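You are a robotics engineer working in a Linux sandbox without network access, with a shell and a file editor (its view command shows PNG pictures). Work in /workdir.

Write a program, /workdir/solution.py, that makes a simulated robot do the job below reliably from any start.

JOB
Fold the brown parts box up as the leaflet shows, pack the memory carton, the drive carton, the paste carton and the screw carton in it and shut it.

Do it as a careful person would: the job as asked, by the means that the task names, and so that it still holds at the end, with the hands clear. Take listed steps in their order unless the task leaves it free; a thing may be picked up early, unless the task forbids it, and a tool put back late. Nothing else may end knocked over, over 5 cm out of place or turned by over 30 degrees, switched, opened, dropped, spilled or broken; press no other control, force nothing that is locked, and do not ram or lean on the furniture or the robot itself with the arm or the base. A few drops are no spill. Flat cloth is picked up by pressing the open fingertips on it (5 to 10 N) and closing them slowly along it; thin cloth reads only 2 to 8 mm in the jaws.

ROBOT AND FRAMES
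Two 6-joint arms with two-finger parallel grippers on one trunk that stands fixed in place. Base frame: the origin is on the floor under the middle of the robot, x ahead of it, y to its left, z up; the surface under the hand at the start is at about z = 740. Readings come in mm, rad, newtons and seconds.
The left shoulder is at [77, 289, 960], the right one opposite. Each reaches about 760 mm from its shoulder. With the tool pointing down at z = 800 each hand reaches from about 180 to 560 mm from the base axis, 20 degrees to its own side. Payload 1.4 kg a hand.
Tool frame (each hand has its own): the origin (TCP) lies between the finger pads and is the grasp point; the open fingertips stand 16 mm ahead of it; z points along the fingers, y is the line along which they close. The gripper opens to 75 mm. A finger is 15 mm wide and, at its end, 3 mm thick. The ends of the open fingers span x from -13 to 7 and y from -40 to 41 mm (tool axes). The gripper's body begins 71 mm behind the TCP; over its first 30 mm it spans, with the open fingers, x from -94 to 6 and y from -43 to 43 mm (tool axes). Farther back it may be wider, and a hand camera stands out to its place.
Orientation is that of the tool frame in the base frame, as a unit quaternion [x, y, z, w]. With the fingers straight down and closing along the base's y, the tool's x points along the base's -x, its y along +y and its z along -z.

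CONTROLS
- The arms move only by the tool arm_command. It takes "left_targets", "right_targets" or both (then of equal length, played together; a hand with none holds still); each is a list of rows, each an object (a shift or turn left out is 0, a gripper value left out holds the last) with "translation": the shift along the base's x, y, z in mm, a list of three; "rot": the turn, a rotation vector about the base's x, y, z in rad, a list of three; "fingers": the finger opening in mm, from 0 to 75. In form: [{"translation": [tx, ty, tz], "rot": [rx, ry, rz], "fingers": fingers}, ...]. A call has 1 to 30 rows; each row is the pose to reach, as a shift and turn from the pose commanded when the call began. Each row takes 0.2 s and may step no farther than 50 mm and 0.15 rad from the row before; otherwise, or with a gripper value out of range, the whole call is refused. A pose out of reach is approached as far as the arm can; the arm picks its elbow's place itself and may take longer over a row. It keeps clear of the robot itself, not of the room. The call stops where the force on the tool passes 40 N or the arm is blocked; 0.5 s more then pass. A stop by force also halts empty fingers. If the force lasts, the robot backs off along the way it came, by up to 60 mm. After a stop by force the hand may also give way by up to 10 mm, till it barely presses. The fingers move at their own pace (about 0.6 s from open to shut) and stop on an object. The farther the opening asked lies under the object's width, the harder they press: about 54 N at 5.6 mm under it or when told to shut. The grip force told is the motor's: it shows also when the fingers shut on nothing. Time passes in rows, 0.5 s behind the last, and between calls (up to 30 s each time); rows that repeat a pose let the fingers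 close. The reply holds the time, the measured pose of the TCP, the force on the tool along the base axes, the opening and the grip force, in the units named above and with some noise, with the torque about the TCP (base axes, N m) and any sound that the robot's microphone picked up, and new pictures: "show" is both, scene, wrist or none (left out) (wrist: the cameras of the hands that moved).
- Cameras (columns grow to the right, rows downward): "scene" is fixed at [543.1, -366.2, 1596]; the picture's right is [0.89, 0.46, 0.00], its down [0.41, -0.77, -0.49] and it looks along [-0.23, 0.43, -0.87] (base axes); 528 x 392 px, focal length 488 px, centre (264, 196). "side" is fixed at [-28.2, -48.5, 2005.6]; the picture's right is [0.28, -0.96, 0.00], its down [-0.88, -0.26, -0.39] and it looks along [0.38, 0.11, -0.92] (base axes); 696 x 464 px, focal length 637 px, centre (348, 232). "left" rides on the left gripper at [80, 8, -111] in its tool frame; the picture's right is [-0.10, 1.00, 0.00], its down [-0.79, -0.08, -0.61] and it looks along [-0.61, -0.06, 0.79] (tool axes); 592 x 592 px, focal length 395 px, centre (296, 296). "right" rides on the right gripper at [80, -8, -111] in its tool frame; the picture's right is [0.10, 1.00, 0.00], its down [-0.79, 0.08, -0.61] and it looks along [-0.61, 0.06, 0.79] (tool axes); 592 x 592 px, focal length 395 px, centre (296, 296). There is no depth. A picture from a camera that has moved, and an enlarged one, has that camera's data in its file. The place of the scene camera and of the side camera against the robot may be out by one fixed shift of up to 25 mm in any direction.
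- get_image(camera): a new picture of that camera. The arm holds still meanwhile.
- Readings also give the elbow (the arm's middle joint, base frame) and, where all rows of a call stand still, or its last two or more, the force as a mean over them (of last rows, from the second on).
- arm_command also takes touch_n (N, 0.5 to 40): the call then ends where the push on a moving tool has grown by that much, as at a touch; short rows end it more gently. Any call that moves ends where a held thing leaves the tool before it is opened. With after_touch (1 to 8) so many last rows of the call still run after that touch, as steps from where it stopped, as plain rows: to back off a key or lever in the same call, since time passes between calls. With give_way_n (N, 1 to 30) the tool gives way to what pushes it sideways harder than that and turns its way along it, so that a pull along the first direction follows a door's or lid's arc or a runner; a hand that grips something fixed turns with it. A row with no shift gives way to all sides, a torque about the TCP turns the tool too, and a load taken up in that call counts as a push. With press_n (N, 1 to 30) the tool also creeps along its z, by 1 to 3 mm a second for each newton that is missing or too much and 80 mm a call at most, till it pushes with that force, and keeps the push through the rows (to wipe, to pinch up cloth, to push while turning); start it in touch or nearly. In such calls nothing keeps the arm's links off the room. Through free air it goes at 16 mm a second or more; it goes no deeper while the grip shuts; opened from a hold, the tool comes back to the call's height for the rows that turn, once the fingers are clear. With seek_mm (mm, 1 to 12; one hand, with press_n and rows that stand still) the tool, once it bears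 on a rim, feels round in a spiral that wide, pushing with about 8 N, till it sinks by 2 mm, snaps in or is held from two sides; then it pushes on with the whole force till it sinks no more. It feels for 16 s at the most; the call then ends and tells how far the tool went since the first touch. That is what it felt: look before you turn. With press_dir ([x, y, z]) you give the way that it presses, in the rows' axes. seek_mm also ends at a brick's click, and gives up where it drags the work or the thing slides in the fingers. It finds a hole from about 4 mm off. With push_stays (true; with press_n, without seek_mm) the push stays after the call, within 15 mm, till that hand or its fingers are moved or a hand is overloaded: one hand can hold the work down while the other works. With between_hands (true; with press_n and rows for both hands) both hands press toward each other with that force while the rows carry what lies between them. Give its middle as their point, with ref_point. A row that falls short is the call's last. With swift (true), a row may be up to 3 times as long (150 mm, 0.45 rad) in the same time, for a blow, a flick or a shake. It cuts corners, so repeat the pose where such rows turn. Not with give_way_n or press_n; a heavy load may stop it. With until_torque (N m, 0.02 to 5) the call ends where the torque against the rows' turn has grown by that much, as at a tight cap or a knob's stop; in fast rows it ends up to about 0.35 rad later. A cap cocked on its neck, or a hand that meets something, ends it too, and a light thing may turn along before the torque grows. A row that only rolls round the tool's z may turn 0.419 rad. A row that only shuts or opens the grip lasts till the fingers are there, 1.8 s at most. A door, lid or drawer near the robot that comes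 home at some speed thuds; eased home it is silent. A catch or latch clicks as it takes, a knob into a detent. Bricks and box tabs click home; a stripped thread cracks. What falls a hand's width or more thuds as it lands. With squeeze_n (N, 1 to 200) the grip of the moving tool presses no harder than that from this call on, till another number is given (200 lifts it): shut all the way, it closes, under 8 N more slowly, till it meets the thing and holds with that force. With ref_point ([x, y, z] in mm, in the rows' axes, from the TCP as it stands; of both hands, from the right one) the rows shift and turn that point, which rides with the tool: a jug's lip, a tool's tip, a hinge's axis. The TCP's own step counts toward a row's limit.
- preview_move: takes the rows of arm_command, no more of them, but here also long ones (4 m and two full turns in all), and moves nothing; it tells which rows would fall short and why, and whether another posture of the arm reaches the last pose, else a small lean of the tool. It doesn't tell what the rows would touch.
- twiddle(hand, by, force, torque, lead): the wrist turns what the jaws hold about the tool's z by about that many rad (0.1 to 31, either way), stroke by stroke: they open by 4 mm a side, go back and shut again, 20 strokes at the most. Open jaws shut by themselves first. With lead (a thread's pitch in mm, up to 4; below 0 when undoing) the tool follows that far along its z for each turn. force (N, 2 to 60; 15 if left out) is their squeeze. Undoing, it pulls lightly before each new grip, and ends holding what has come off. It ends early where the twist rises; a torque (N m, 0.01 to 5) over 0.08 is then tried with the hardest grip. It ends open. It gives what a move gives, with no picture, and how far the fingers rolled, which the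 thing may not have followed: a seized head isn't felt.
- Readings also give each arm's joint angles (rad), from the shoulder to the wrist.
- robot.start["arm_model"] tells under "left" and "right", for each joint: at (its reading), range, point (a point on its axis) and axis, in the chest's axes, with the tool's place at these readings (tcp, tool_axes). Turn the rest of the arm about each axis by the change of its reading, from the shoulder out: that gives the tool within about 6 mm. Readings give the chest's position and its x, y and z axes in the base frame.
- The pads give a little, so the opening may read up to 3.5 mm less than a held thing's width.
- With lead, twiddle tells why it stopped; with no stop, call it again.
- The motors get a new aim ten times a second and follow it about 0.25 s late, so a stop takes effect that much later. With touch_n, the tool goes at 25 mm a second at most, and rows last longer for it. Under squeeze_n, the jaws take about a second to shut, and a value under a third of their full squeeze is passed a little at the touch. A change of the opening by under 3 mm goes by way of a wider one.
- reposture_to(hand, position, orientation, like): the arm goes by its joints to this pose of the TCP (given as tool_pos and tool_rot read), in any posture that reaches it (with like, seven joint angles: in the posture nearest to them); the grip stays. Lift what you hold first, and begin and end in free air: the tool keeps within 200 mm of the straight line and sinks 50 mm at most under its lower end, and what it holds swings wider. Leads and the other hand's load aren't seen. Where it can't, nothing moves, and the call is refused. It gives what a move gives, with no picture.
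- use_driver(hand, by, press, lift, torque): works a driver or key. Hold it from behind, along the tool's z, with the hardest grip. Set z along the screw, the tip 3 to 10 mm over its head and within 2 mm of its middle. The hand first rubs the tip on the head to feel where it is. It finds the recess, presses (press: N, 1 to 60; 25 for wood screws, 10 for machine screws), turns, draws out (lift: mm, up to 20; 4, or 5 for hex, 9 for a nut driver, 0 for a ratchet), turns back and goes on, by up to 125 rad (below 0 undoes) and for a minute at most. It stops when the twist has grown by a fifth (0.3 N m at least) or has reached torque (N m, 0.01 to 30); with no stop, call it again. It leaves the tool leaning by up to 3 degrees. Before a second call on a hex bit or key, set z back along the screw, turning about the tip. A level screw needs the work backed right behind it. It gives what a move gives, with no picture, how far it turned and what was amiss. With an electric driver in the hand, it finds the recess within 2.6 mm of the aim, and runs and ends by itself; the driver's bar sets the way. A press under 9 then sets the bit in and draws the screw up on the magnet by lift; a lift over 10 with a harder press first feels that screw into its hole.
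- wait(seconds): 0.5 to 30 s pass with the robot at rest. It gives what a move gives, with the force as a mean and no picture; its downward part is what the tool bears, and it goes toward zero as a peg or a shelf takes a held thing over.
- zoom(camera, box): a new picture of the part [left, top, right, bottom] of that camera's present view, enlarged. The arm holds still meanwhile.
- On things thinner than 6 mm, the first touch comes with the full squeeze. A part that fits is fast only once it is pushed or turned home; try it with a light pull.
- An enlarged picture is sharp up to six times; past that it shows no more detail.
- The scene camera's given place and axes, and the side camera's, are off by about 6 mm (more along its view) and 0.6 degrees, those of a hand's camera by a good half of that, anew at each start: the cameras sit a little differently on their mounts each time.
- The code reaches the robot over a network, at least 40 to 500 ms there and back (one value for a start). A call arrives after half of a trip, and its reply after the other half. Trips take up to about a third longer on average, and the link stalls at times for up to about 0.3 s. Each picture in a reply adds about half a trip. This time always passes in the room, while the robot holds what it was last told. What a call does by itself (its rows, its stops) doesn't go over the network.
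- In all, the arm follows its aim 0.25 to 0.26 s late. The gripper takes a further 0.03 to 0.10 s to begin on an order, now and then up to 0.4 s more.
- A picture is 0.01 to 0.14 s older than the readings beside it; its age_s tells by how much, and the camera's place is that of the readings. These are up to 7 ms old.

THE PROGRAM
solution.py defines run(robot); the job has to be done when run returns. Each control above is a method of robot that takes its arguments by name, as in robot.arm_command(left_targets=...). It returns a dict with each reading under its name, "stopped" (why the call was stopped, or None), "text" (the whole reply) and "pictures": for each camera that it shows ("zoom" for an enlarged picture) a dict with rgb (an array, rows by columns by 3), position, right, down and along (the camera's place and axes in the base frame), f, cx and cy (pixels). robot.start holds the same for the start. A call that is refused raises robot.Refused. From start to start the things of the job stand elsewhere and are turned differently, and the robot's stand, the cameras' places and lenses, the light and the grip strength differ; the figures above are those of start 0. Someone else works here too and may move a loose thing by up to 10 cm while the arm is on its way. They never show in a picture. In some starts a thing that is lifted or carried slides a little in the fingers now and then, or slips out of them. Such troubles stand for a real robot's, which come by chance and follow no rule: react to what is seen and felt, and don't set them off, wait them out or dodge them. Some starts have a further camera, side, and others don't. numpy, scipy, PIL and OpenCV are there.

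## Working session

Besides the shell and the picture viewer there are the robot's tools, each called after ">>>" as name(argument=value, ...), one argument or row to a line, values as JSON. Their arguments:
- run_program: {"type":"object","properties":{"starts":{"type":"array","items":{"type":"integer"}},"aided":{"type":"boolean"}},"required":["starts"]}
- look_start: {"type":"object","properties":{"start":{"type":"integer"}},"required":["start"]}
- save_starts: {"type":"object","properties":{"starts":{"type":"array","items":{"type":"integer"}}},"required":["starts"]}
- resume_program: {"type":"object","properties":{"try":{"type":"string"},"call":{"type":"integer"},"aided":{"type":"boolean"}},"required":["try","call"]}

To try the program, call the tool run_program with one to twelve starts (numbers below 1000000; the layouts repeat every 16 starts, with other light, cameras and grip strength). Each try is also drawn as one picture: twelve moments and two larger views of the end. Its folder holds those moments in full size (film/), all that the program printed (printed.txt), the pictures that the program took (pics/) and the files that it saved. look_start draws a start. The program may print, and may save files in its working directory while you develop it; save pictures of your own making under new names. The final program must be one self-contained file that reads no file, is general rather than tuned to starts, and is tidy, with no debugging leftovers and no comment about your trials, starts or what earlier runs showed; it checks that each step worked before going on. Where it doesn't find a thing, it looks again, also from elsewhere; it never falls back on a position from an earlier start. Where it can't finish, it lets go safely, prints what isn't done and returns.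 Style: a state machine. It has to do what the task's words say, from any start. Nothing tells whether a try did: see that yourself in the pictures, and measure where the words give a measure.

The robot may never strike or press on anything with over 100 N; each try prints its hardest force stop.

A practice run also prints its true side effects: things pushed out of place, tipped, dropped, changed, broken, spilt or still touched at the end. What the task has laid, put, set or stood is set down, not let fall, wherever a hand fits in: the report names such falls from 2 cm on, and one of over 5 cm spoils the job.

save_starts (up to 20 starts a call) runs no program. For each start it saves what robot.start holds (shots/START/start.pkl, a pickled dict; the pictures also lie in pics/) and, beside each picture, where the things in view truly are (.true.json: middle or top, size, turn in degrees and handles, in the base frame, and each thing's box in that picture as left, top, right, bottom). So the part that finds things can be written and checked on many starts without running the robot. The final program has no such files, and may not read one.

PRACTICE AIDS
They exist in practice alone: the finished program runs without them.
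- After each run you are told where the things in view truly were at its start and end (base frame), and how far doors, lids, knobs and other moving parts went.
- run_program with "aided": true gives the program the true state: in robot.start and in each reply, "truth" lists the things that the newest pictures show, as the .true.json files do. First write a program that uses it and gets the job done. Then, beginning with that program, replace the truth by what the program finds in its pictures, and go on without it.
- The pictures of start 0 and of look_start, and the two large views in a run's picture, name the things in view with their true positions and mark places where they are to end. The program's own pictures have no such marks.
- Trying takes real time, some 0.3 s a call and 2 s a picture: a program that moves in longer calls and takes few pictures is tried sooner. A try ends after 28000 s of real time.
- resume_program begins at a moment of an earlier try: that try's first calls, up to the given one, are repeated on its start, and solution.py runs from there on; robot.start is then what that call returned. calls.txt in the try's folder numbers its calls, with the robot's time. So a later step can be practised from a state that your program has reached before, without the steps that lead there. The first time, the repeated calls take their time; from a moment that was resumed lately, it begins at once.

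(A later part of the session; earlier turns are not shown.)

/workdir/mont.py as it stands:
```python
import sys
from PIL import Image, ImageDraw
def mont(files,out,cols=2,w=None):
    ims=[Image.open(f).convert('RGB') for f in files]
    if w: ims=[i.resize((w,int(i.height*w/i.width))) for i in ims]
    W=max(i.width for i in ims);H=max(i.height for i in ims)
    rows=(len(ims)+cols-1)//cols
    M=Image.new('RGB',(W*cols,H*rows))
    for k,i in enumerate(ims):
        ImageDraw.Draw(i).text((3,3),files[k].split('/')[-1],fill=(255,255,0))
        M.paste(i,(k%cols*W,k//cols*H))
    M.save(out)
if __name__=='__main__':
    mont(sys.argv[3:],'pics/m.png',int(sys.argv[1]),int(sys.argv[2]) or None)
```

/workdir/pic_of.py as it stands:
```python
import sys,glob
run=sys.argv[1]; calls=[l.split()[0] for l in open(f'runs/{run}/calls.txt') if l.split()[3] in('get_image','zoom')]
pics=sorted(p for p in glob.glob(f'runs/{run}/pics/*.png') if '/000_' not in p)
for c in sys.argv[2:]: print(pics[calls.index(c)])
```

```bash
cd /workdir && cat src/h_fold.py
```

```text
# ---------------------------------------------------------------- folding

# How a panel is bent on the table: a point on its crease, the crease's length, the heading and distance of its edge,
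# the lean of the folding hand, where the other hand holds down, and the angle, force and seconds
# of the last press. Card springs back by about two fifths, so it is bent far past upright.
# At the back wall's crease it is the box's floor that is raised.
Crease = namedtuple("Crease", "point length outward width lean hold angle force seconds")
CREASES = {
    "left side": Crease((-86.7, 32), 136, 180, 48.8, 30, (30, -50), 148, 19, 7),
    "right side": Crease((86.7, 42), 136, 0, 48.8, -30, (-30, -50), 146, 17, 7),
    "front wall": Crease((0, -71.5), 172, -90, 101.0, -28, (0, 52), 70, 1, 3),
    "wall top": Crease((-17, -123.0), 165, -90, 49.7, *[None] * 5),
    "back wall": Crease((0, 71.5), 173, -90, 144.5, -28, (-10, 215), 87, 2.5, 8),
    "left lid wing": Crease((-81.5, 210), 118, 180, 41.0, 25, (0, 148), 163, 7, 6),
    "right lid wing": Crease((81.5, 212), 118, 0, 41.0, -28, (-25, 147), 163, 7, 6),
    "lid flap": Crease((0, 253), 153, 90, 41.0, 0, (-5, 158), 100, 5, 2),
}
FROM_FRONT = attitude(20, 45, 79)
OVER_BOX = attitude(-4, 34, 58)
FROM_ABOVE = attitude(0, 20, -20)
FROM_BACK = attitude(-90, 35, -90)
OVER_FRONT_WALL = astride(-90, -1, -28)
FLAT_FROM_FRONT = attitude(20, 55, 90)
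OVER_LID = attitude(20, 35, 90)
BEHIND_LID = tip_at((0, 256, 62), attitude(0, 22, -90))
# How the lid is swung over: the stages of the left hand (see Folder.straddling) and the force of the right one.
LID_SWING = (((30, 10, 50, 0, 0, 62), 0), ((48, 20, 52, 0.5, 0, 63), 0.8), ((66, 30, 52, 1.3, 0, 66), 1.3),
             ((80, 38, 50, 2), 1.7), ((90, 44, 48, 2.5), 1.8), ((90, 54, 43, 2.7), 1.2), ((90, 65, 31, 3), 0.3))
FOLD_Y, PACK_Y = 150.0, 50.0  # there both hands reach the box's front half, or its lid


@lru_cache(maxsize=None)
def gripper_cloud(width):
    """Points along the edges of a gripper's solids."""
    return np.concatenate([np.linspace(solid[i], solid[k], int(np.linalg.norm(solid[i] - solid[k]) / 3) + 2)
                           for solid in gripper_solids(width)
                           for i in range(8) for k in range(i) if i ^ k in (1, 2, 4)])


class Folder:
    """The hand movements that fold and shut the box. Points and forces are in the box frame."""

    def __init__(self, rig, box, eyes):
        self.rig, self.box, self.eyes = rig, box, eyes
        self.tries = 0  # how often the present step has been tried before

    def at(self, point, rot, spot=FINGERTIPS):
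        return self.box.pose @ tip_at(point, rot, spot)

    def push(self, side, point, rot, force, spot=FINGERTIPS):
        tool = self.rig.raised(side, self.at(point, rot, spot), 0)
        return self.rig.arms[side].pushing(tool, self.box.pose[:3, :3] @ force, spot)

    def push_face(self, side, name, angles, point, rot, force, gap=0.0):
        """Shut fingers, their tips near a point, push on the outside of a panel that stands upright."""
        panel = panel_poses(angles)[name]
        cloud = apply(inverse(panel) @ tip_at(point, rot), gripper_cloud(0))
        inward = panel[:3, 2] * (1, 1, 0)
        depth = cloud[on_panel(name, cloud), 2].max()
        return self.push(side, point - inward * (depth + gap), rot, inward * force)

    def reached(self, side, spot=FINGERTIPS):
        return apply(inverse(self.box.pose) @ self.rig.arms[side].actual, spot)

    def travel(self, side, target, opening):
        self.rig.travel(side, target, opening, self.box.clearance(side))

    def approach(self, side, target, opening):
        """Travel to a pose, but make sure that the box is still there before coming down."""
        rise = TABLE_Z + self.box.clearance(side) - apply(target, FINGERTIPS)[2]
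        self.travel(side, self.rig.raised(side, target, max(rise, 0.0)), opening)
        self.eyes.confirm_box(OTHER[side])
        self.rig.move({side: [target]})

    @contextmanager
    def holding(self, side, point, rot, force):
        """One hand holds the card down while the other works. A raised lid is followed down, which tips the box."""
        point, angles = vec(*point, CARD), self.box.angles
        name = list(PANELS)[panel_at(point)]
        panels = [panel_poses({**angles, "back wall": wall, "lid": lid})[name]
                  for wall, lid in np.linspace((angles["back wall"] + 7, angles["lid"]), 0, 6)]
        self.approach(side, self.at(apply(panels[0], point + 6 * Z), rot), 0)
        self.rig.move({side: [self.at(apply(panel, point), rot) for panel in panels]
                       + [self.push(side, point, rot, -3 * Z), self.push(side, point - Z, rot, -force * Z)]}, step=10)
        angles["tipped"] = int(name == "lid")
        yield
        self.eyes.retire(OTHER[side])
        self.rig.move({side: [self.at(point - Z, rot), self.at(point + 15 * Z, rot)]}, step=12)

    def touch(self, side, point, shift):
        """Set the shut fingertips on the flat blank so that they trail the wrist in a shift; leading,
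        they would jam. Returns the pose at which they meet the card."""
        arm, point = self.rig.arms[side], apply(self.box.pose, (*point, 0))

        def merit(tool):
            room = min(arm.room(pose(offset) @ tool) for offset in (20 * Z, 20 * Z + shift + 25 * unit(shift)))
            return 3 * min(room, 0.15) + min(unit(apply(tool, -Arm.HAND) - point) @ unit(shift), 0.03)

        tool = max((tip_at(point, attitude(yaw, lean, yaw)) for lean in (26, 0)
                    for yaw in {"left": (-15, -55, 25), "right": (50, 95, 10)}[side]), key=merit)
        self.approach(side, pose(14 * Z) @ tool, 0)
        self.rig.move({side: [pose(-Z) @ tool]}, step=5)
        return arm.actual

    def slide(self, goal, points):
        """Slide the blank to a place under the fingertips, set at a point for each hand."""
        rig, box = self.rig, self.box
        ends, forces = {}, {}
        for side, point in points.items():
            shift = apply(on_table(*goal) - box.pose, (*point, 0))
            ends[side] = pose(shift + 4 * unit(shift)) @ self.touch(side, point, shift)
            forces[side] = 2.6 * unit(shift) - 7 * Z
        box.place, aims = vec(*goal), dict(ends)
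        for _ in range(2):
            rig.move({side: [rig.arms[side].pushing(aim, forces[side])] for side, aim in aims.items()}, step=10)
            for side, end in ends.items():
                short = apply(end, FINGERTIPS) - apply(rig.arms[side].actual, FINGERTIPS)
                aims[side] = pose(short * (1, 1, 0)) @ aims[side]
        for side in reversed(points):
            rig.lift(side, 15)

    def bring_to_bench(self):
        """One hand shifts the blank and two turn it; a locked front wall gives a handle for both."""
        box = self.box
        if box.locked and box.place[1] < FOLD_Y + 20:
            self.carry()
        elif abs(box.place[2]) < 3 or np.linalg.norm((box.place - box.bench)[:2]) > 30:
            self.slide((*box.bench[:2], box.place[2]), {"left": (0, 30)})
        else:
            front = -152 if box.angles["front wall"] + box.curl < 3 else -30
            self.slide(box.bench, {"left": (0, 175), "right": (0, front)})

    def pry(self, name):
        """Raise a flat panel's edge a little: one finger presses beside its crease while the other
        squeezes its edge, and the hand rolls."""
        rig, arm, crease = self.rig, self.rig.arms["left"], CREASES[name]
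        outward, opening = level(crease.outward), crease.width + 9
        # The arm gives way toward its shoulder, so for a panel on the far side the fingers start farther out and down.
        far = max(outward[0], 0)
        point, drop = vec(*crease.point, 0) - (7 - 2 * far) * outward, (1.85, 1.6, 2.1)[self.tries % 3] + 0.4 * far
        rot = max((astride(crease.outward, camera, 0, np.degrees(2.2 / opening)) for camera in (-1, 1)),
                  key=lambda rot: arm.room(self.at(point + outward * opening / 2, rot)))
        inner = -np.sign(rot[:, 1] @ outward)
        spot = (0, inner * (opening / 2 + 1.5), TIP)
        self.approach("left", self.at(point + 10 * Z, rot, spot), opening)
        rig.move({"left": [self.push("left", point, rot, -force * Z, spot) for force in (0, 0, 10, 23)]}, step=5)
        axis = self.box.pose[:3, :3] @ np.cross(outward, Z)
        for _ in range(3):
            # The outer fingertip has to hang beside the edge without bearing on the table.
            excess = inner * opening * arm.actual[2, 1] - drop
            if abs(excess) > 0.2:
                rig.move({"left": [about(apply(arm.actual, spot), turn(axis, np.degrees(excess / opening))) @ arm.aim]})
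        rig.move({"left": [crease.width - 8]}, squeeze_n=14)
        if arm.width > crease.width - 1:
            spot, gripping = (0, inner * (arm.width / 2 + 3), TIP), arm.actual
            rig.move({"left": [arm.pushing(about(apply(gripping, spot), turn(axis, angle)) @ gripping, -25 * Z, spot)
                               for angle in np.linspace(0, 29, 10)[1:]]})
            rig.wait(3)
        rig.move({"left": [opening + 4]})
        rig.lift("left", 15)

    def stroke(self, side, name, rot):
        """Bend a panel over with the pad of the outer finger, hold it there and let it back."""
        rig, crease = self.rig, CREASES[name]
        outward, hinge, opening = level(crease.outward), vec(*crease.point, CARD / 2), 75 if name == "back wall" else 56
        spot = (-5 * np.sign(crease.lean), np.sign(rot[:, 1] @ outward) * opening / 2, TIP)
        begin = self.box.angles[name]

        def arc(angle, force=None, beyond=0.0):
            radial = outward * cosd(angle) + Z * sind(angle)
            onward = Z * cosd(angle) - outward * sind(angle)
            radius = crease.width + beyond - (np.interp(angle, (20, 50, 85), (0, 4, 12)) if begin < 40 else 12)
            if force is None:
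                moment = crease.length * (0.6 + angle / 90) * np.interp(angle, (0.8 * begin, 1.7 * begin + 1), (0.2, 1))
                load = onward * moment / crease.width - radial * np.interp(angle, (20, 45, 80), (4.5, 3, 0))
            else:
                load = force * (onward - 0.05 * radial)
            return self.push(side, hinge + radius * radial - onward * CARD / 2, rot, load, spot)

        if begin < 40:
            edge = hinge * (1, 1, 0) + outward * crease.width * cosd(begin)
            self.travel(side, self.at(edge + 7 * outward + 8 * Z, rot, spot), opening)
            rig.move({side: [self.at(edge + 7 * outward, rot, spot),
                             self.push(side, edge + 7 * outward - 4 * Z, rot, -4 * Z, spot)]}, step=6)
            edge[2] = np.clip(self.reached(side, spot)[2], -6, 4)
            rig.move({side: [self.push(side, edge, rot, -5 * Z - 4.5 * outward, spot)]}, step=8)
            rig.move({side: [self.push(side, edge + 5 * Z, rot, -4.5 * outward, spot)]}, step=2.5)
            begin = 10
        else:
            self.travel(side, arc(begin - 28, 0, 12), opening)
        way = [arc(angle) for angle in np.arange(begin, crease.angle - 8, 10)]
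        rig.move({side: way + [arc(crease.angle, crease.force)]}, step=12)
        lever = self.reached(side, spot) - hinge
        if abs(heading((lever @ outward, lever[2])) - crease.angle) < 14:
            self.box.angles[name] = 0.6 * crease.angle
        rig.wait(crease.seconds)
        free = max(0.55 * crease.angle - 15, 15)
        rig.move({side: [arc(crease.angle - 10, 0.3 * crease.force)]
                  + [arc(angle, 0) for angle in np.linspace(crease.angle - 22, free + 5, 4)] + [arc(free, 0, 14)]},
                 step=16)

    def raise_panel(self, name):
        if self.box.angles[name] < 4:
            self.pry(name)
        else:
            with self.holding("right", CREASES[name].hold, OVER_BOX if "lid" in name else FROM_FRONT, 25):
                self.stroke("left", name, astride(CREASES[name].outward, 1, CREASES[name].lean, 6))

    def fold_ear(self, name):
        """Push an ear round, low down, until it nearly meets its side wall."""
        side, rot, distance = {"left back ear": ("left", attitude(60, 25, -75), 42),
                               "right back ear": ("left", attitude(95, 28, -85), 48),
                               "left front ear": ("right", attitude(-40, 32, 90), 42),
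                               "right front ear": ("right", attitude(-60, 25, 60), 48)}[name]
        wall = PANELS[name][0]
        corner = np.sign(PANELS[name][3][0]) * (97.7, 68 + distance)

        def pushing(angle, force=0.0, gap=0.0):
            angles = {wall: 86, name: angle}
            point = apply(panel_poses(angles)[name], (*corner, 0))
            point[2] = np.interp(angle, (40, 90), (11, 21))
            return self.push_face(side, name, angles, point, rot, force, gap)

        hold = ("right", (-30, -50), FROM_FRONT, 22) if side == "left" else ("left", (0, 52), FROM_BACK, 22)
        begin = self.box.angles[name]
        with self.holding(*hold):
            self.travel(side, pushing(max(begin, -20) - 5, 0, 10), 0)
            if begin < 20:
                self.rig.move({side: [pushing(angle, 1) for angle in (0, 15, 35)]}, step=8, rest=8)
                begin = 20
            self.rig.move({side: [pushing(begin)] + [pushing(angle, 0.8) for angle in np.linspace(begin + 15, 160, 9)]},
                          step=14)
            self.rig.wait(4)
            self.rig.move({side: [pushing(angle) for angle in (135, 110, 85, 60)]}, step=20)
        self.box.angles.update({wall: 80, name: 90})

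    def raise_front_wall(self):
        """Crease the front wall, and set the side walls upright so that it can pass over their ears."""
        with self.holding("left", CREASES["front wall"].hold, FROM_BACK, 22):
            if self.box.angles["front wall"] < 18:
                self.stroke("right", "front wall", astride(-90, -1, CREASES["front wall"].lean, 6))
                self.box.angles.update({"front wall": 28, "wall top": 4, "inner wall": 6})
            for name, spot, rot in (("right side", (124.7, -58, 0), attitude(-70, 32, 68)),
                                    ("left side", (-124.7, -50, 0), attitude(105, 20, 20))):
                if self.box.angles[name] < 86:
                    clear, upright = (
                        self.push_face("right", name, {name: angle}, apply(panel_poses({name: angle})[name], spot),
                                       rot, force, gap)
                        for angle, force, gap in ((76, 0, 8), (93, 1.5 + self.tries / 2, 0)))
                    self.travel("right", clear, 0)
                    self.rig.move({"right": [upright, upright, upright, clear]}, step=5)

    def roll_front_wall(self):
        """Roll the front wall over the ears and pinch it flat, then drive its tabs into the slots."""
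        rig, rot, opening = self.rig, OVER_FRONT_WALL, 50
        spot = (3, np.sign(rot[1, 1]) * (opening / 2 + 1.5), TIP)
        push = partial(self.push, "right")

        def rolling(wall, curl, gap=0.0):
            panel = panel_poses({"front wall": wall, "wall top": curl / 2, "inner wall": curl / 2})["inner wall"]
            edge, face, top = apply(panel, ((0, -172.7, 0), (0, -161.5, -gap), (0, -124, CARD / 2)))
            share = np.interp(wall + curl, (70, 110), (0, 1))
            point = (1 - share) * (edge - (0, 4 + gap, 12)) + share * face
            ahead = 0 if gap else np.interp(curl, (0, 50, 90, 140), (1.5, 2, 1, -1))
            moment = np.interp(curl, (0, 48, 180), (24, 155, 303))
            lever = point - top
            down = 0 if curl < 45 else np.clip((moment - ahead * lever[2]) / max(lever[1], 20), 0, 14)
            return push(point, rot, vec(0, ahead, -down), spot)

        stages = ((30, 8), (45, 15), (60, 22), (75, 32), (84, 45), (86, 55), (87, 70), (87, 85), (88, 100),
                  (88, 115), (89, 135))
        wall, curl = self.box.angles["front wall"], self.box.curl
        with self.holding("left", CREASES["front wall"].hold, FROM_BACK, 22):
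            if curl > 60:
                self.right_front_wall()
                wall = 88
            else:
                self.travel("right", rolling(wall - 6, curl - 10, 8), opening)
            way = [(rolling(max(wall, a), max(curl, b)), opening) for a, b in stages if a > wall or b > curl]
            rig.move({"right": way + [rolling(*stages[-1])]}, step=11)
            rig.move({"right": [(push((0, -57, 22), rot, vec(0, 1, -5)), 36),
                                (push((0, -62, 12), rot, vec(0, 1, -2)), 24)]}, step=4)
            for width in (19, 16, 13, 10, 7, 0):
                rig.move({"right": [(push((0, max(width, 10) / 2 - 73, 12), rot, Y), width)]}, step=4, rest=2)
            rig.move({"right": [26, 26, self.at((0, -68, 24), rot)]}, step=10)
            self.drive_tabs(0)
        self.box.angles.update(ROLLED)

    def right_front_wall(self):
        """Push a front wall that has sprung back half rolled upright with one finger, and bring the other over it."""
        rot = astride(-90, -1, -28, np.clip(130 - self.box.curl, 15, 36))

        def pushing(wall, opening, force):
            spot = (3, -np.sign(rot[1, 1]) * opening / 2, TIP)
            point = apply(panel_poses({"front wall": wall})["front wall"], (0, -112, 0))
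            return self.push("right", point, rot, force * Y, spot), opening

        begin = self.box.angles["front wall"]
        self.travel("right", pose(-16 * self.box.pose[:3, 1]) @ pushing(begin, 75, 0)[0], 75)
        self.rig.move({"right": [pushing(begin, 75, 0), pushing(90, 75, 4), pushing(90, 42, 4)]}, step=8)

    def drive_tabs(self, u):
        """Pinch the front wall lightly and wipe its inner side down, so that the tabs click in."""
        self.rig.move({"right": [0]}, squeeze_n=12)
        self.rig.move({"right": [self.push("right", (u, -68, 14), OVER_FRONT_WALL, -22 * Z)]}, step=3, rest=2)
        self.rig.move({"right": [self.at((u, -68, 16), OVER_FRONT_WALL), 26, 26]})

    def lock_tabs(self):
        u = (-35, 20, 0)[self.tries % 3]
        self.approach("right", self.at((u, -66, 24), OVER_FRONT_WALL), 34)
        self.rig.move({"right": [self.at((u, -68, 12), OVER_FRONT_WALL), 0, 0, 26, 26,
                                 self.at((u, -68, 24), OVER_FRONT_WALL)]}, step=6)
        self.drive_tabs(u)

    def carry(self):
        """Take the box by its locked front wall and stand it on its floor at the bench.

        Only the left hand can match the slope of a tipped box; the right one then draws back for it.
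        """
        rig, box, grip = self.rig, self.box, tip_at((0, -68, 23), astride(-90, -1, -22))
        side = "left" if box.tipped else "right"
        floors = [on_table(*place) @ panel_poses({**box.angles, "tipped": share})["floor"]
                  for place, share in zip(np.linspace(box.place, box.bench, 8), np.linspace(box.tipped, 0, 8))]
        self.approach(side, floors[0] @ pose(36 * Z) @ grip, 30)
        if box.tipped:
            rig.move({"right": [pose(-70 * Y) @ rig.arms["right"].aim]})
        rig.move({side: [floors[0] @ grip]})
        rig.move({side: [0]}, squeeze_n=30)
        box.place, box.angles["tipped"] = box.bench.copy(), 0
        rig.move({side: [floor @ grip for floor in floors[1:]]}, step=15, swing=5)
        rig.move({side: [30, 30]})
        rig.lift(side, 45)
        self.eyes.retire(side)

    def raise_back_wall(self):
        """Hold the lid down and tip the box up onto its back wall. It stays tipped, with the lid on the table."""
        with self.holding("left", CREASES["back wall"].hold, FROM_ABOVE, 25):
            self.stroke("right", "back wall", astride(-90, -1, CREASES["back wall"].lean, 6))
            self.rig.lift("right", 85)

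    def straddling(self, wall, lid, lean, force, backing=0.0, distance=68):
        """The open left hand: one fingertip presses on the lid, the other backs the back wall."""
        panel = panel_poses({"back wall": wall, "lid": lid})["lid"]
        target = self.push("left", apply(panel, (0, 121 + distance, 0)), attitude(0, lean, -90),
                           panel[:3, 2] * force, (0, -38.5, TIP))
        return self.rig.arms["left"].pushing(target, -backing * self.box.pose[:3, 1], (0, 37.5, 8))

    def stopping(self, force, gap=0.0):
        """The right hand as a stop for the box, against its front wall."""
        return self.push("right", (0, -75 - gap, 42), FLAT_FROM_FRONT, force * Y)

    def tuck_flap(self):
        """Bend the flap in with the right hand while both hands bring the lid down."""
        def bending(lid, flap, force, gap=0.0):
            panel = panel_poses({"back wall": 90, "lid": lid, "lid flap": flap})["lid flap"]
            load = panel[:3, 2] * force
            return (self.straddling(90, lid, 96 - lid, 2, load[1] - 0.7),
                    self.push("right", apply(panel, (0, 280, -2 - gap)), FLAT_FROM_FRONT, load))

        self.rig.move({"right": [self.stopping(0, 30), self.at((0, -105, 100), FLAT_FROM_FRONT),
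                                 bending(65, 55, 0, 6)[1]]})
        for stages in (((65, 60, 1), (66, 80, 4), (67, 106, 7)),
                       ((72, 105, 6.5), (77, 103, 5.5), (80, 98, 3), (81, 95, 0))):
            self.rig.move(dict(zip(HANDS, zip(*(bending(*stage) for stage in stages)))), step=8)
        self.rig.move({"right": [self.at((0, -85, 80), FLAT_FROM_FRONT)]})

    def press_lid(self):
        self.rig.move({"right": [self.at((0, -45, 95), OVER_LID)]})
        self.rig.move({"right": [self.push("right", (0, -45, 53), OVER_LID, -(4 + 2 * self.tries) * Z)]}, step=6)
        self.rig.lift("left", 40)
        self.rig.wait(10)
        self.rig.lift("right", 40)

    def shut(self):
        """Swing the lid over till its wings are in, tuck its flap in and press it home."""
        over_front = self.at((0, -85, 100), OVER_LID)
        if self.box.gape > 14:
            self.approach("right", self.stopping(0, 8), 0)
            self.travel("left", self.box.pose @ BEHIND_LID, 0)
            self.rig.move({"left": [self.straddling(*LID_SWING[0][0]), 25, 50, 75]}, step=12)
            self.rig.move({"left": [self.straddling(*stage) for stage, _ in LID_SWING],
                           "right": [self.stopping(force) for _, force in LID_SWING]}, step=12)
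            self.tuck_flap()
            self.rig.move({"right": [over_front]})
        else:
            self.approach("right", over_front, 0)
        self.press_lid()
        self.eyes.retire("right")
        self.eyes.retire("left")
        self.box.angles.update(SHUT)
```

```bash
cd /workdir && python3 mont.py 3 500 $(python3 pic_of.py 088_start151 65 74 82 84 90 99)
```

```text
(no output)
```

View /workdir/pics/m.png

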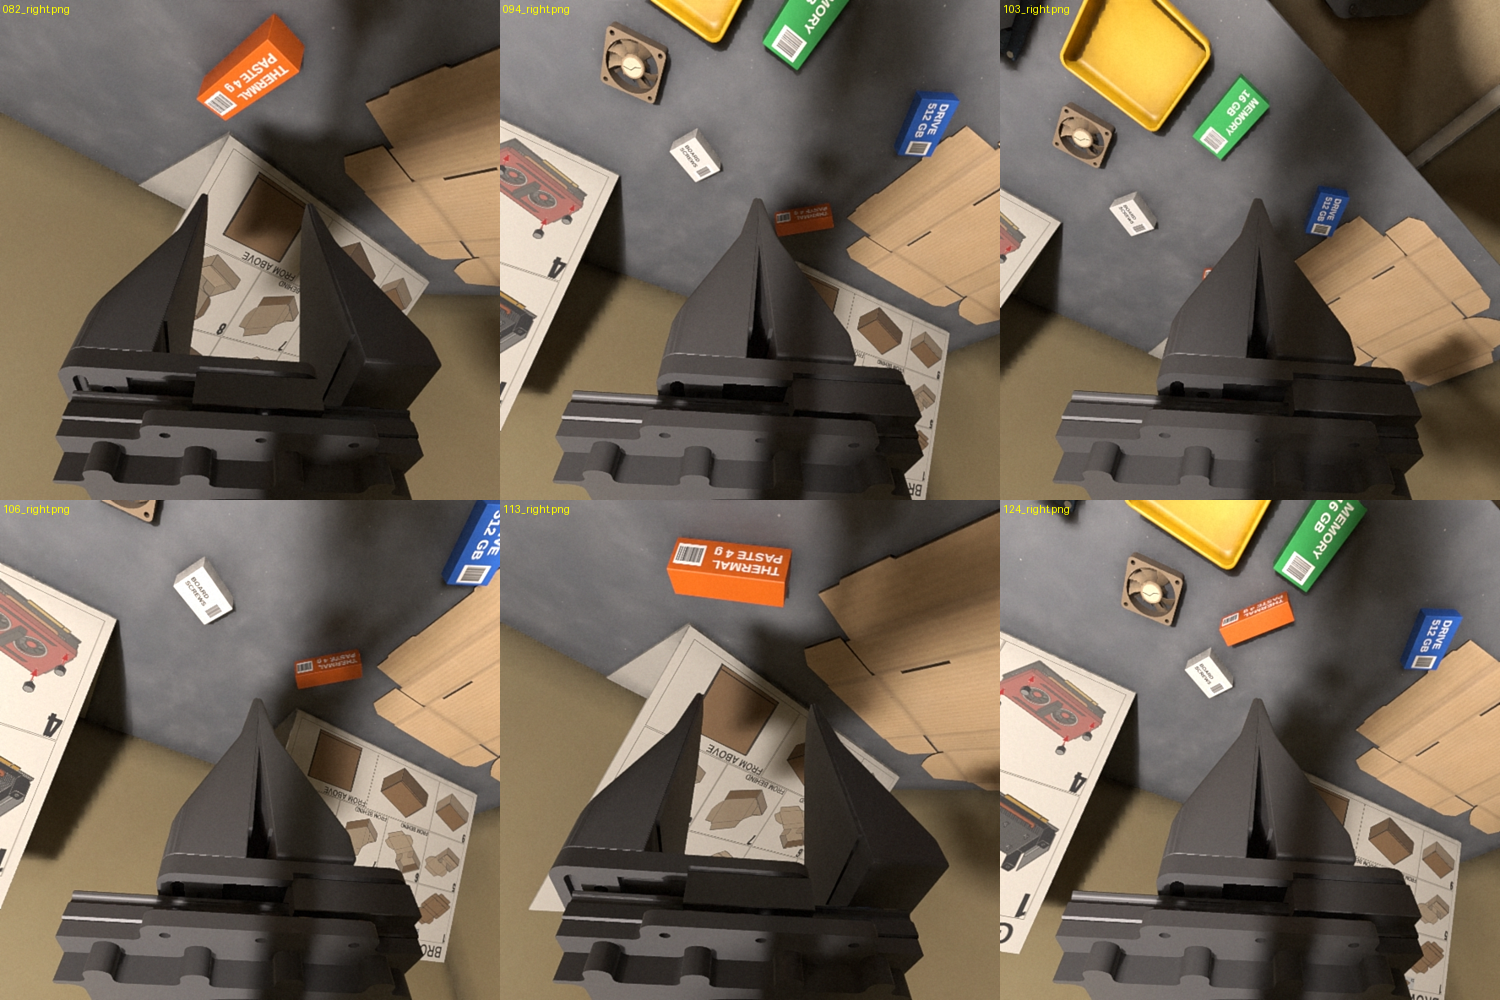

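```bash
cd /workdir && cat dryp.py; cat exp/aid.py; cat src/dev.py; cat build.sh sum.sh; nproc
```

```text
"""dry run of clearing and packing with a synthetic table: seed 0 = true layouts, other seeds = random cartons"""
from dry import *
from lib import _i,_f
L=pickle.load(open('layouts.pkl','rb')); EDGE={5:300,7:300,15:300,3:350,6:350,11:350}
TRAY={5:-230,7:-180,8:-230,9:-180,10:-180,11:-280}
def one(i,seed=0,pic=False):
    rng=np.random.default_rng(seed*100+i); ims=[]
    m=Mock(); m.worst={}; m.start=start(4); j=Job(m); m.rig=j.rig; T=L[i]; b=T['brown parts box']; j.box.place=vec(*b['centre'][:2],b['yaw']); tb=j.table; tb.edge=e=EDGE.get(i,250)
    for h,a in j.rig.arms.items(): a.errors=ERR[i][h] if i in ERR and not seed else list(ERR.values())[(i+seed)%len(ERR)][h]
    x,y=np.meshgrid(tb.XS,tb.YS); ty=T['yellow tray']['centre'][1] if 'yellow tray' in T else TRAY[i]
    bare=(x<e+500)&~((abs(x-e-105)<52)&(y<ty+50))&~((abs(x-e-215)<28)&(abs(y-ty+5)<28))&~((x>max(e+305,j.box.place[0]+150))&(y>j.box.place[1]-165))&~((x>e+345)&(y<ty+20))&(y>-340); tb.measure(bare.astype(np.uint8))
    flat=apply(j.box.pose,j.box.cloud()); KD=cKDTree(flat[:,:2]); P=j.packer
    def free(c,p,gap):
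        F=c.footprints([p])[0]
        return P.obstacles(c)(F).min()>gap and (j.box.locked and not j.box.has(p) or not j.box.locked and KD.query(F[:,:2])[0].min()>4) and np.hypot(*p[:2])<720 and -270<p[1]<80
    for c in j.cartons:
        p=vec(*T[c.name]['centre'][:2],T[c.name]['yaw'])
        while seed:
            p=rng.uniform((e+50,-270,-180),(e+400,80,180))
            if free(c,p,17) and (seed<10 or ty+45<p[1]<j.box.place[1]-180 and np.hypot(p[0]-77,p[1]+289)<660): break
        c.place=p
    while seed>=10:
        c=j.cartons[rng.integers(4)]; p=c.place+level(rng.uniform(0,360))*rng.uniform(40,100)+Z*rng.normal()*20
        if free(c,p,6): c.place=p; break
    def draw():
        im=cv2.resize(np.dstack([(tb.distances[...,0]>0)*np.uint8(120)]*3),None,fx=2,fy=2)
        for C,col in [(apply(j.box.pose,q),(60,130,170)) for q in j.box.corners().values()]+[(c.corners(c.pose),k) for c,k in zip(j.cartons,((0,255,0),(255,90,0),(0,100,255),(255,255,255))) if c.place is not None]: cv2.fillConvexPoly(im,cv2.convexHull((2*tb.cells(C)).astype(np.int32)),col)
        ims.append(np.ascontiguousarray(im.transpose(1,0,2)[::-1,::-1][40:330,70:]))
    j.eyes.find_blank=lambda:0; j.eyes.calibrate=lambda n,**k:0; j.rig.hand_view=lambda s:__import__("types").SimpleNamespace(pose=np.eye(4)); j.eyes.survey=lambda *p:0; j.packer.feel=lambda *a:(Packer.feel(j.packer,*a),-3)[1]; j.survey(); o=[]; t0=time.time()
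    def find(c,v,centre,*r): c.place=np.array(centre)+(rng.normal(size=3)*(2.5,2.5,1.5)+(2,0,0))*(c.place is None); return True
    Carton.find=find
    for k in ('transfer','drag'):
        def f(c,g,goal,k=k):
            t=P.resting(goal)@g.pose; draw()
            o.append(f"{k[0]}.{c.name[:3]}{_i(goal) if not j.box.has(goal) else ''}"); m.held=g.across; getattr(Packer,k)(P,c,g,goal)
        setattr(P,k,f)
    try:
        j.eyes.retire('right'); j.eyes.retire('left')
        for n in range(12):
            if P.blocking(): P.clear(); j.eyes.retire('right')
        assert not P.blocking(),'blocked'
        o.append('|'); j.box.bench[1]=50; j.box.place=j.box.bench+rng.normal(size=3)*(3,4,1.2)+(0,2,-1.5); j.box.angles.update({k:90 for k in j.box.angles}|{'back wall':rng.uniform(44,49),'lid':rng.uniform(19,26),'lid flap':rng.uniform(55,64),'left lid wing':97,'right lid wing':99,'left back ear':rng.uniform(87,95),'right back ear':rng.uniform(87,95)}); j.box.lock()
        for c in j.cartons: c.former=[]
        for c in j.cartons:
            for n in range(14):
                if not c.is_packed(): P.pack(c); j.eyes.retire('right')
            assert c.is_packed(),'stuck'
    except Exception as x: o.append(f'!!! {x} {[(q.name,q.lineno) for q in traceback.extract_tb(x.__traceback__) if "src" in q.filename]}')
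    if pic: draw(); return ims
    return i,int(j.box.bench[0]),f'{time.time()-t0:.0f}s',*o
if __name__=='__main__':
    A=eval(sys.argv[1])
    if isinstance(A[0],tuple):
        from ds import grid
        grid(sum([one(i,s,True)[:8] for s,i in A],[]),8,200)
    else:
        N=[]
        for s in A:
            for i in range(16):
                r=one(i,s); N.append(len(r)-4)
                if s==0 or '!!!' in r[-1] or len(r)>15: print(s,*[re.sub(r'\([-0-9,]*\)','',str(x)) for x in r],flush=True)
        print(np.bincount(N))
def keep(spy,tag,views,**more):
    D=[dict(jpg=cv2.imencode('.jpg',v.rgb,[1,96,cv2.IMWRITE_JPEG_SAMPLING_FACTOR,cv2.IMWRITE_JPEG_SAMPLING_FACTOR_444])[1],clear=cv2.imencode('.png',v.clear)[1],pose=v.pose,f=v.f,centre=v.centre,side=v.side) for v in views]
    pickle.dump(dict(views=D,truth=dict(spy.truth),fresh=set(spy.fresh),**more),open(f'd_{spy.n:04d}_{tag}.pkl','wb'))
def true_box(spy):
    t=spy.truth; b=t['brown parts box']
    a=[np.array(x['axis']) for k,x in t.items() if k in spy.fresh and k in('front wall','back wall','lid','wall top','lid flap','inner wall')]
    return vec(*b['centre'][:2],heading(a[0]*np.sign(a[0][0])) if a else b['yaw']),{k:t[k]['now'] for k in SHORT if k in t}
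def show(ang): return ' '.join(f'{v}={ang[k]:.0f}' for k,v in SHORT.items() if abs(ang.get(k,0))>2)+' TIP=9'*int(ang.get('tipped',0))
def run(robot):
    cv2.setNumThreads(1)
    spy=Spy(robot); spy.quiet=True; aided='truth' in robot.start
    if STATE: j=load_state(spy); j.box.angles.setdefault('tipped',0)
    else: j=Job(spy); spy.rig=j.rig; j.off=np.zeros(3)
    spy.box=lambda:j.box.pose
    real_look=Eyes.look
    def look(e,worked=()):
        for h in HANDS[::-1]: e.retire(h)
        spy.fresh=set(); spy.quiet=True; before=(e.box.place.copy(),dict(e.box.angles))
        if aided and worked: e.rig.scene_view(apply(e.box.pose,(70,100 if j.current>15 else 30,0)),230)
        t0=time.process_time(); real_look(e,worked); more=''; p=ang=None
        if aided:
            p,ang=true_box(spy)
            if j.current in(0,3): j.off=turn(Z,-p[2])@(e.box.place-p); log('off',j.off,*[a.errors for a in e.rig.arms.values()],*[six_of(f) for f in e.fixes.values()])
            p=p+turn(Z,p[2])@j.off; d=e.box.place-p
            more=' '.join([f"{SHORT[k]}~{v:.0f}" for k,v in ang.items() if k in spy.fresh and abs(e.box.angles[k]-v)>(2 if k in worked else 4.5)]+['@~'+_i(d)]*int(abs(d).max()>2.5))
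        keep(spy,'box',e.fit.views,before=before,place=p,angles=ang,goal=j.goal,worked=worked,edge=j.table.edge,found=(e.box.place.copy(),dict(e.box.angles)))
        log(f"#{spy.n} {spy.clock:.0f}s",j.goal,'->',e.box.place,show(e.box.angles),f'q{e.fit.quality:.2f} t{time.process_time()-t0:.0f}',more)
    Eyes.look=look
    real_find=Carton.find
    def find(c,views,centre,reach):
        r=real_find(c,views,centre,reach); t=spy.truth.get(c.name)
        if len(views)==1 or c is j.cartons[-1]: keep(spy,'carton' if len(views)==1 else 'table',views,name=c.name,centre=centre,reach=reach,place=j.box.place.copy(),angles=dict(j.box.angles))
        log(f' c#{spy.n}',c.name[:5],_i(c.place) if r else None,_i(c.size) if c.size[2]>21 else '',*(['true',_i(t['centre']+[t['yaw'],t['tilt']])] if t else [])); return r
    Carton.find=find
    for k in('transfer','drag'):
        def f(P,c,g,goal,k=k,real=getattr(Packer,k)):
            t=P.resting(goal)@g.pose; log(f" c#{spy.n} {k} {c.name[:5]} to {_i(goal)} y{heading(-t[:3,0]):.0f} l{np.degrees(np.arccos(-t[2,2])):.0f}"); real(P,c,g,goal)
        setattr(Packer,k,f)
    real_feel=Packer.feel
    def feel(P,*a): r=real_feel(P,*a); log(f' c felt {r:.1f}'); return r
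    Packer.feel=feel
    mv=Rig.move
    def peek(h):
        if PEEK and PEEK in j.goal: cam='side' if 'side' in j.cams else 'scene'; spy.peek(cam,j.cams[cam],.7*apply(j.rig.arms[h].actual,FINGERTIPS)+.3*j.box.pose[:3,3],200)
    def move(r,ways,step=35.,**k):
        mv(r,ways,step,**k); spy.h=list(ways)[-1]
        if step<20 and __import__('sys')._getframe(1).f_code.co_name not in('holding','lift','slide'): peek(spy.h)
    Rig.move=move
    if not STATE: j.cams={k:{a:b for a,b in v.items() if a!='rgb'} for k,v in robot.start['pictures'].items()}
    att=Job.attempt
    def attempt(s,state):
        if STOP and STOP in state.goal: raise StopIteration
        s.goal=state.goal; spy.quiet=s.current in(0,3); r=att(s,state); save_state(s,spy)
        if s.current==0: log(' c edge',s.table.edge,'bench',s.box.bench)
        return r
    Job.attempt=attempt
    globals()['print']=lambda *a,**k: __import__('builtins').print(*a,file=LOG,flush=True)
    try:
        if STATE: j.eyes.look()
        j.run()
    except StopIteration: pass
    except Exception: log(traceback.format_exc())
    log('mem',__import__('resource').getrusage(0).ru_maxrss//1000,'cpu',time.process_time())
# ---- development helpers
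import pickle, base64, traceback, time
from scipy.optimize import nnls
np.set_printoptions(precision=1, suppress=True, linewidth=200)
LOG=open('log.txt','w')
def log(*a): print(*a,file=LOG,flush=True)
SHORT={'left side':'LS','right side':'RS','left front ear':'LF','right front ear':'RF','left back ear':'LB','right back ear':'RB','front wall':'FW','wall top':'WT','inner wall':'IW','back wall':'BW','lid':'LID','lid flap':'FL','left lid wing':'LW','right lid wing':'RW'}
def _cyl(a,b,r):
    z=unit(b-a);x=unit(np.cross(z,[.3,.5,.8]));y=np.cross(z,x);t=np.arange(10)*36
    c=r*(cosd(t)[:,None]*x+sind(t)[:,None]*y); return np.r_[a+c,b+c]
def _solids(a,q,w):
    P,T=a.skeleton(q); g=gripper_solids(w); n=vec(math.sin(q[0]),math.cos(q[0]),0); d=unit(P[3]-P[2]); x5=-np.cross(n,d); p5=P[3]+39.5*x5
    return {'f1':apply(T,np.concatenate(g[:4])),'f2':apply(T,np.concatenate(g[4:8])),'body':apply(T,g[9]),
     'mot':_cyl(apply(T,(-44.5,0,-82)),apply(T,(-44.5,0,-190)),29),'j5':_cyl(p5-5*x5,p5+55*x5,32),'j4':_cyl(P[2]-35*n,P[2]+35*n,31),
     'br':np.r_[_cyl(p5-5*x5,p5+20*x5,30),_cyl(P[2]-30*n,P[2]+30*n,25)],'fore':_cyl(P[1],P[2],36),'cam':_cyl(apply(T,(-15,0,-112)),apply(T,(95,0,-118)),12)}
def _dist(A,B):
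    M=np.r_[np.c_[A.T,-B.T],[np.r_[np.ones(len(A)),np.zeros(len(B))]*1e4],[np.r_[np.zeros(len(A)),np.ones(len(B))]*1e4]]; c=A.mean(0); M[:3,:len(A)]-=c[:,None]; M[:3,len(A):]+=c[:,None]
    return nnls(M,vec(0,0,0,1e4,1e4))[1]
def _gap(SA,SB):
    c=sorted((np.linalg.norm(A[:,None]-B[None],axis=2).min()-(100 if 'fore' in (a,b) else 0),a,b) for a,A in SA.items() for b,B in SB.items())[:24]
    return min((round(_dist(SA[a],SB[b])),a,b) for _,a,b in c)
def _felt(a,cmd,rd):
    q=a.joints(rd); w=1/vec(1,1.2,1,.1,.1,.05)
    return np.linalg.lstsq(a.slopes(q,FINGERTIPS).T/1000*w[:,None],(a.joints(cmd)-q)*a.STIFFNESS*w*vec(1,1,1,1,1,1),rcond=None)[0]
def _i(v): return '('+','.join(f'{x:.0f}' for x in v)+')'
def _f(v): return '('+','.join(f'{x:.1f}' for x in v)+')'
class Spy:
    def __init__(s,robot): s.r=robot; s.start=robot.start; s.Refused=robot.Refused; s.n=0; s.clock=0; s.truth={}; s.rig=None; s.box=None; s.quiet=False; s.fresh=set()
    def __getattr__(s,name):
        def call(**kw):
            r=getattr(s.r,name)(**kw); s.n+=1; s.last=r; s.clock=r.get('clock',s.clock)
            if name=='arm_command':
                for h in HANDS:
                    if h+'_targets' in kw and s.rig and not s.quiet:
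                        a=s.rig.arms[h]; w=kw[h+'_targets'][-1]; c=pose(a.commanded[:3,3]+w['translation'],from_rotvec(w['rot'])@a.commanded[:3,:3])
                        rd=pose(r[h+'_tool_pos'],Rotation.from_quat(r[h+'_tool_rot']).as_matrix())
                        t=apply(a.true_pose(a.joints(rd)),(0,0,TIP))
                        if s.box: t=apply(inverse(s.box()),t)
                        log(f" #{s.n} {r['clock']:.0f}s {h[0]} tip{_f(t)} lag{_i(rd[:3,3]-c[:3,3])} F{_i(r[h+'_force'])} g{r[h+'_grip_width']}/{r[h+'_grip_force']:.0f} dz{a.true_pose(a.joints(rd))[2,1]*r[h+'_grip_width']:.1f}")
                for l in r['text'].split('\n'):
                    if not l.startswith(('clock','left_','right_','chest','left joints','right joints','hardest','stops so')): log(f'   !#{s.n}',l[:170])
            if r.get('pictures') and r.get('truth'):
                for t in r['truth']: s.truth[t['name'].replace('brown parts box ','')]=t; s.fresh.add(t['name'].replace('brown parts box ',''))
                now={t['name'][16:]:t['now'] for t in r['truth'] if 'now' in t}
                if not s.quiet: log(f' #{s.n} T',*[f"{v}={now[k]:.0f}" for k,v in SHORT.items() if abs(now.get(k,0))>1.5],*[_i(t['centre']+[t['yaw'],t['tilt']]) for t in r['truth'] if t['name']=='brown parts box'])
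            return r
        return call
    def peek(s,cam,c,P,size):
        d=np.asarray(P,float)-c['position']; z=d@c['along']
        x=c['cx']+c['f']*(d@c['right'])/z; y=c['cy']+c['f']*(d@c['down'])/z; w=size*c['f']/z/2; hh=w*c['cy']/c['cx']
        r=s.zoom(camera=cam,box=[max(0,int(x-w)),max(0,int(y-hh)),int(min(2*c['cx'],x+w)),int(min(2*c['cy'],y+hh))])
        cv2.imwrite(f'p{s.n:03d}.jpg',r['pictures']['zoom']['rgb'][...,::-1]); return r
def save_state(job,spy):
    import zlib
    seen={}
    def plain(o):
        if o is spy: return ('spy',)
        if type(o).__name__ in globals() and hasattr(o,'__dict__'):
            if id(o) in seen: return ('ref',id(o))
            seen[id(o)]=1; return ('obj',type(o).__name__,id(o),{k:None if k in('fit','mishaps') else plain(v) for k,v in o.__dict__.items() if not callable(v)})
        return {k:plain(v) for k,v in o.items()} if isinstance(o,dict) else [plain(v) for v in o] if isinstance(o,list) else o
    open(f'state_{spy.n}.pkl','wb').write(zlib.compress(pickle.dumps((plain(job),spy.n,spy.truth))))
def load_state(spy):
    import zlib
    made={}
    def build(o):
        if isinstance(o,tuple) and o and isinstance(o[0],str):
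            if o[0]=='spy': return spy
            if o[0]=='ref': return made[o[1]]
            if o[0]=='obj':
                x=made[o[2]]=object.__new__(globals()[o[1]]); x.__dict__.update({k:build(v) for k,v in o[3].items()}); return x
        return {k:build(v) for k,v in o.items()} if isinstance(o,dict) else [build(v) for v in o] if isinstance(o,list) else o
    d,spy.n,spy.truth=pickle.loads(zlib.decompress(base64.b64decode(STATE))); job=build(d); spy.rig=job.rig; job.mishaps=Trouble,spy.Refused
    return job
#!/bin/bash
# build.sh experiment.py [state.pkl]
cd /workdir
cat src/[a-z]_*.py src/dev.py > solution.py
if [ -n "$2" ]; then echo "STATE='$(base64 -w0 $2)'" >> solution.py; else echo "STATE=None" >> solution.py; fi
cat $1 >> solution.py
python3 -m py_compile solution.py
#!/bin/bash
# compact summary of a batch: sum.sh 069 [from call]
cd /workdir; python3 - $@ <<'P'
import sys,glob,re
first=int(sys.argv[2]) if len(sys.argv)>2 else 0
for r in sorted(glob.glob(f'runs/{sys.argv[1]}*/log.txt')):
    print('==',r.split('/')[1],end=' '); old={}; t=0; n=0; last=''; Q=[]
    for l in open(r):
        m=re.match(r'#(\d+) (\d+)s (.*) -> \[(.*?)\] (.*)',l)
        if m:
            n=int(m[1]); a=dict(x.split('=') for x in m[5].split() if '=' in x); p=[float(x) for x in m[4].split()]; tr=dict(x.split('~') for x in m[5].split() if '~' in x)
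            ch=[f'{k}{a.get(k,0)}'+(f'~{tr[k]}' if k in tr else '') for k in {**a,**old,**tr} if k not in'p@t' and (abs(int(a.get(k,0))-int(old.get(k,0)))>3 or k in tr and abs(int(tr[k])-int(old.get('t',{}).get(k,999)))>2)]
            if max(abs(x-y)*w for x,y,w in zip(p,old.get('p',(0,0,0)),(1,1,2)))>4: ch.append('@%.0f,%.0f,%.0f'%tuple(p))
            if '@' in tr: ch.append('~'+tr['@'])
            old=dict(a,p=p,t=tr); t=m[2]; Q+=re.findall(r' q(\S+)',l)
            if n>=first: print(f"{m[1]}{m[3][:2]}:{','.join(ch)}",end=' ')
        elif n>=first and (l.startswith(('While','Not done','The box','   !','mem')) or 'Error' in l):
            s=re.sub('While trying to .*?:','W:',l.strip())[:80 if l[0]!='N' else 40]
            if s[-30:]!=last: print('['+s+']',end=' ')
            last=s[-30:]
    print(t,'s q',min(Q,default=0),max(Q,default=0))
P
2
```

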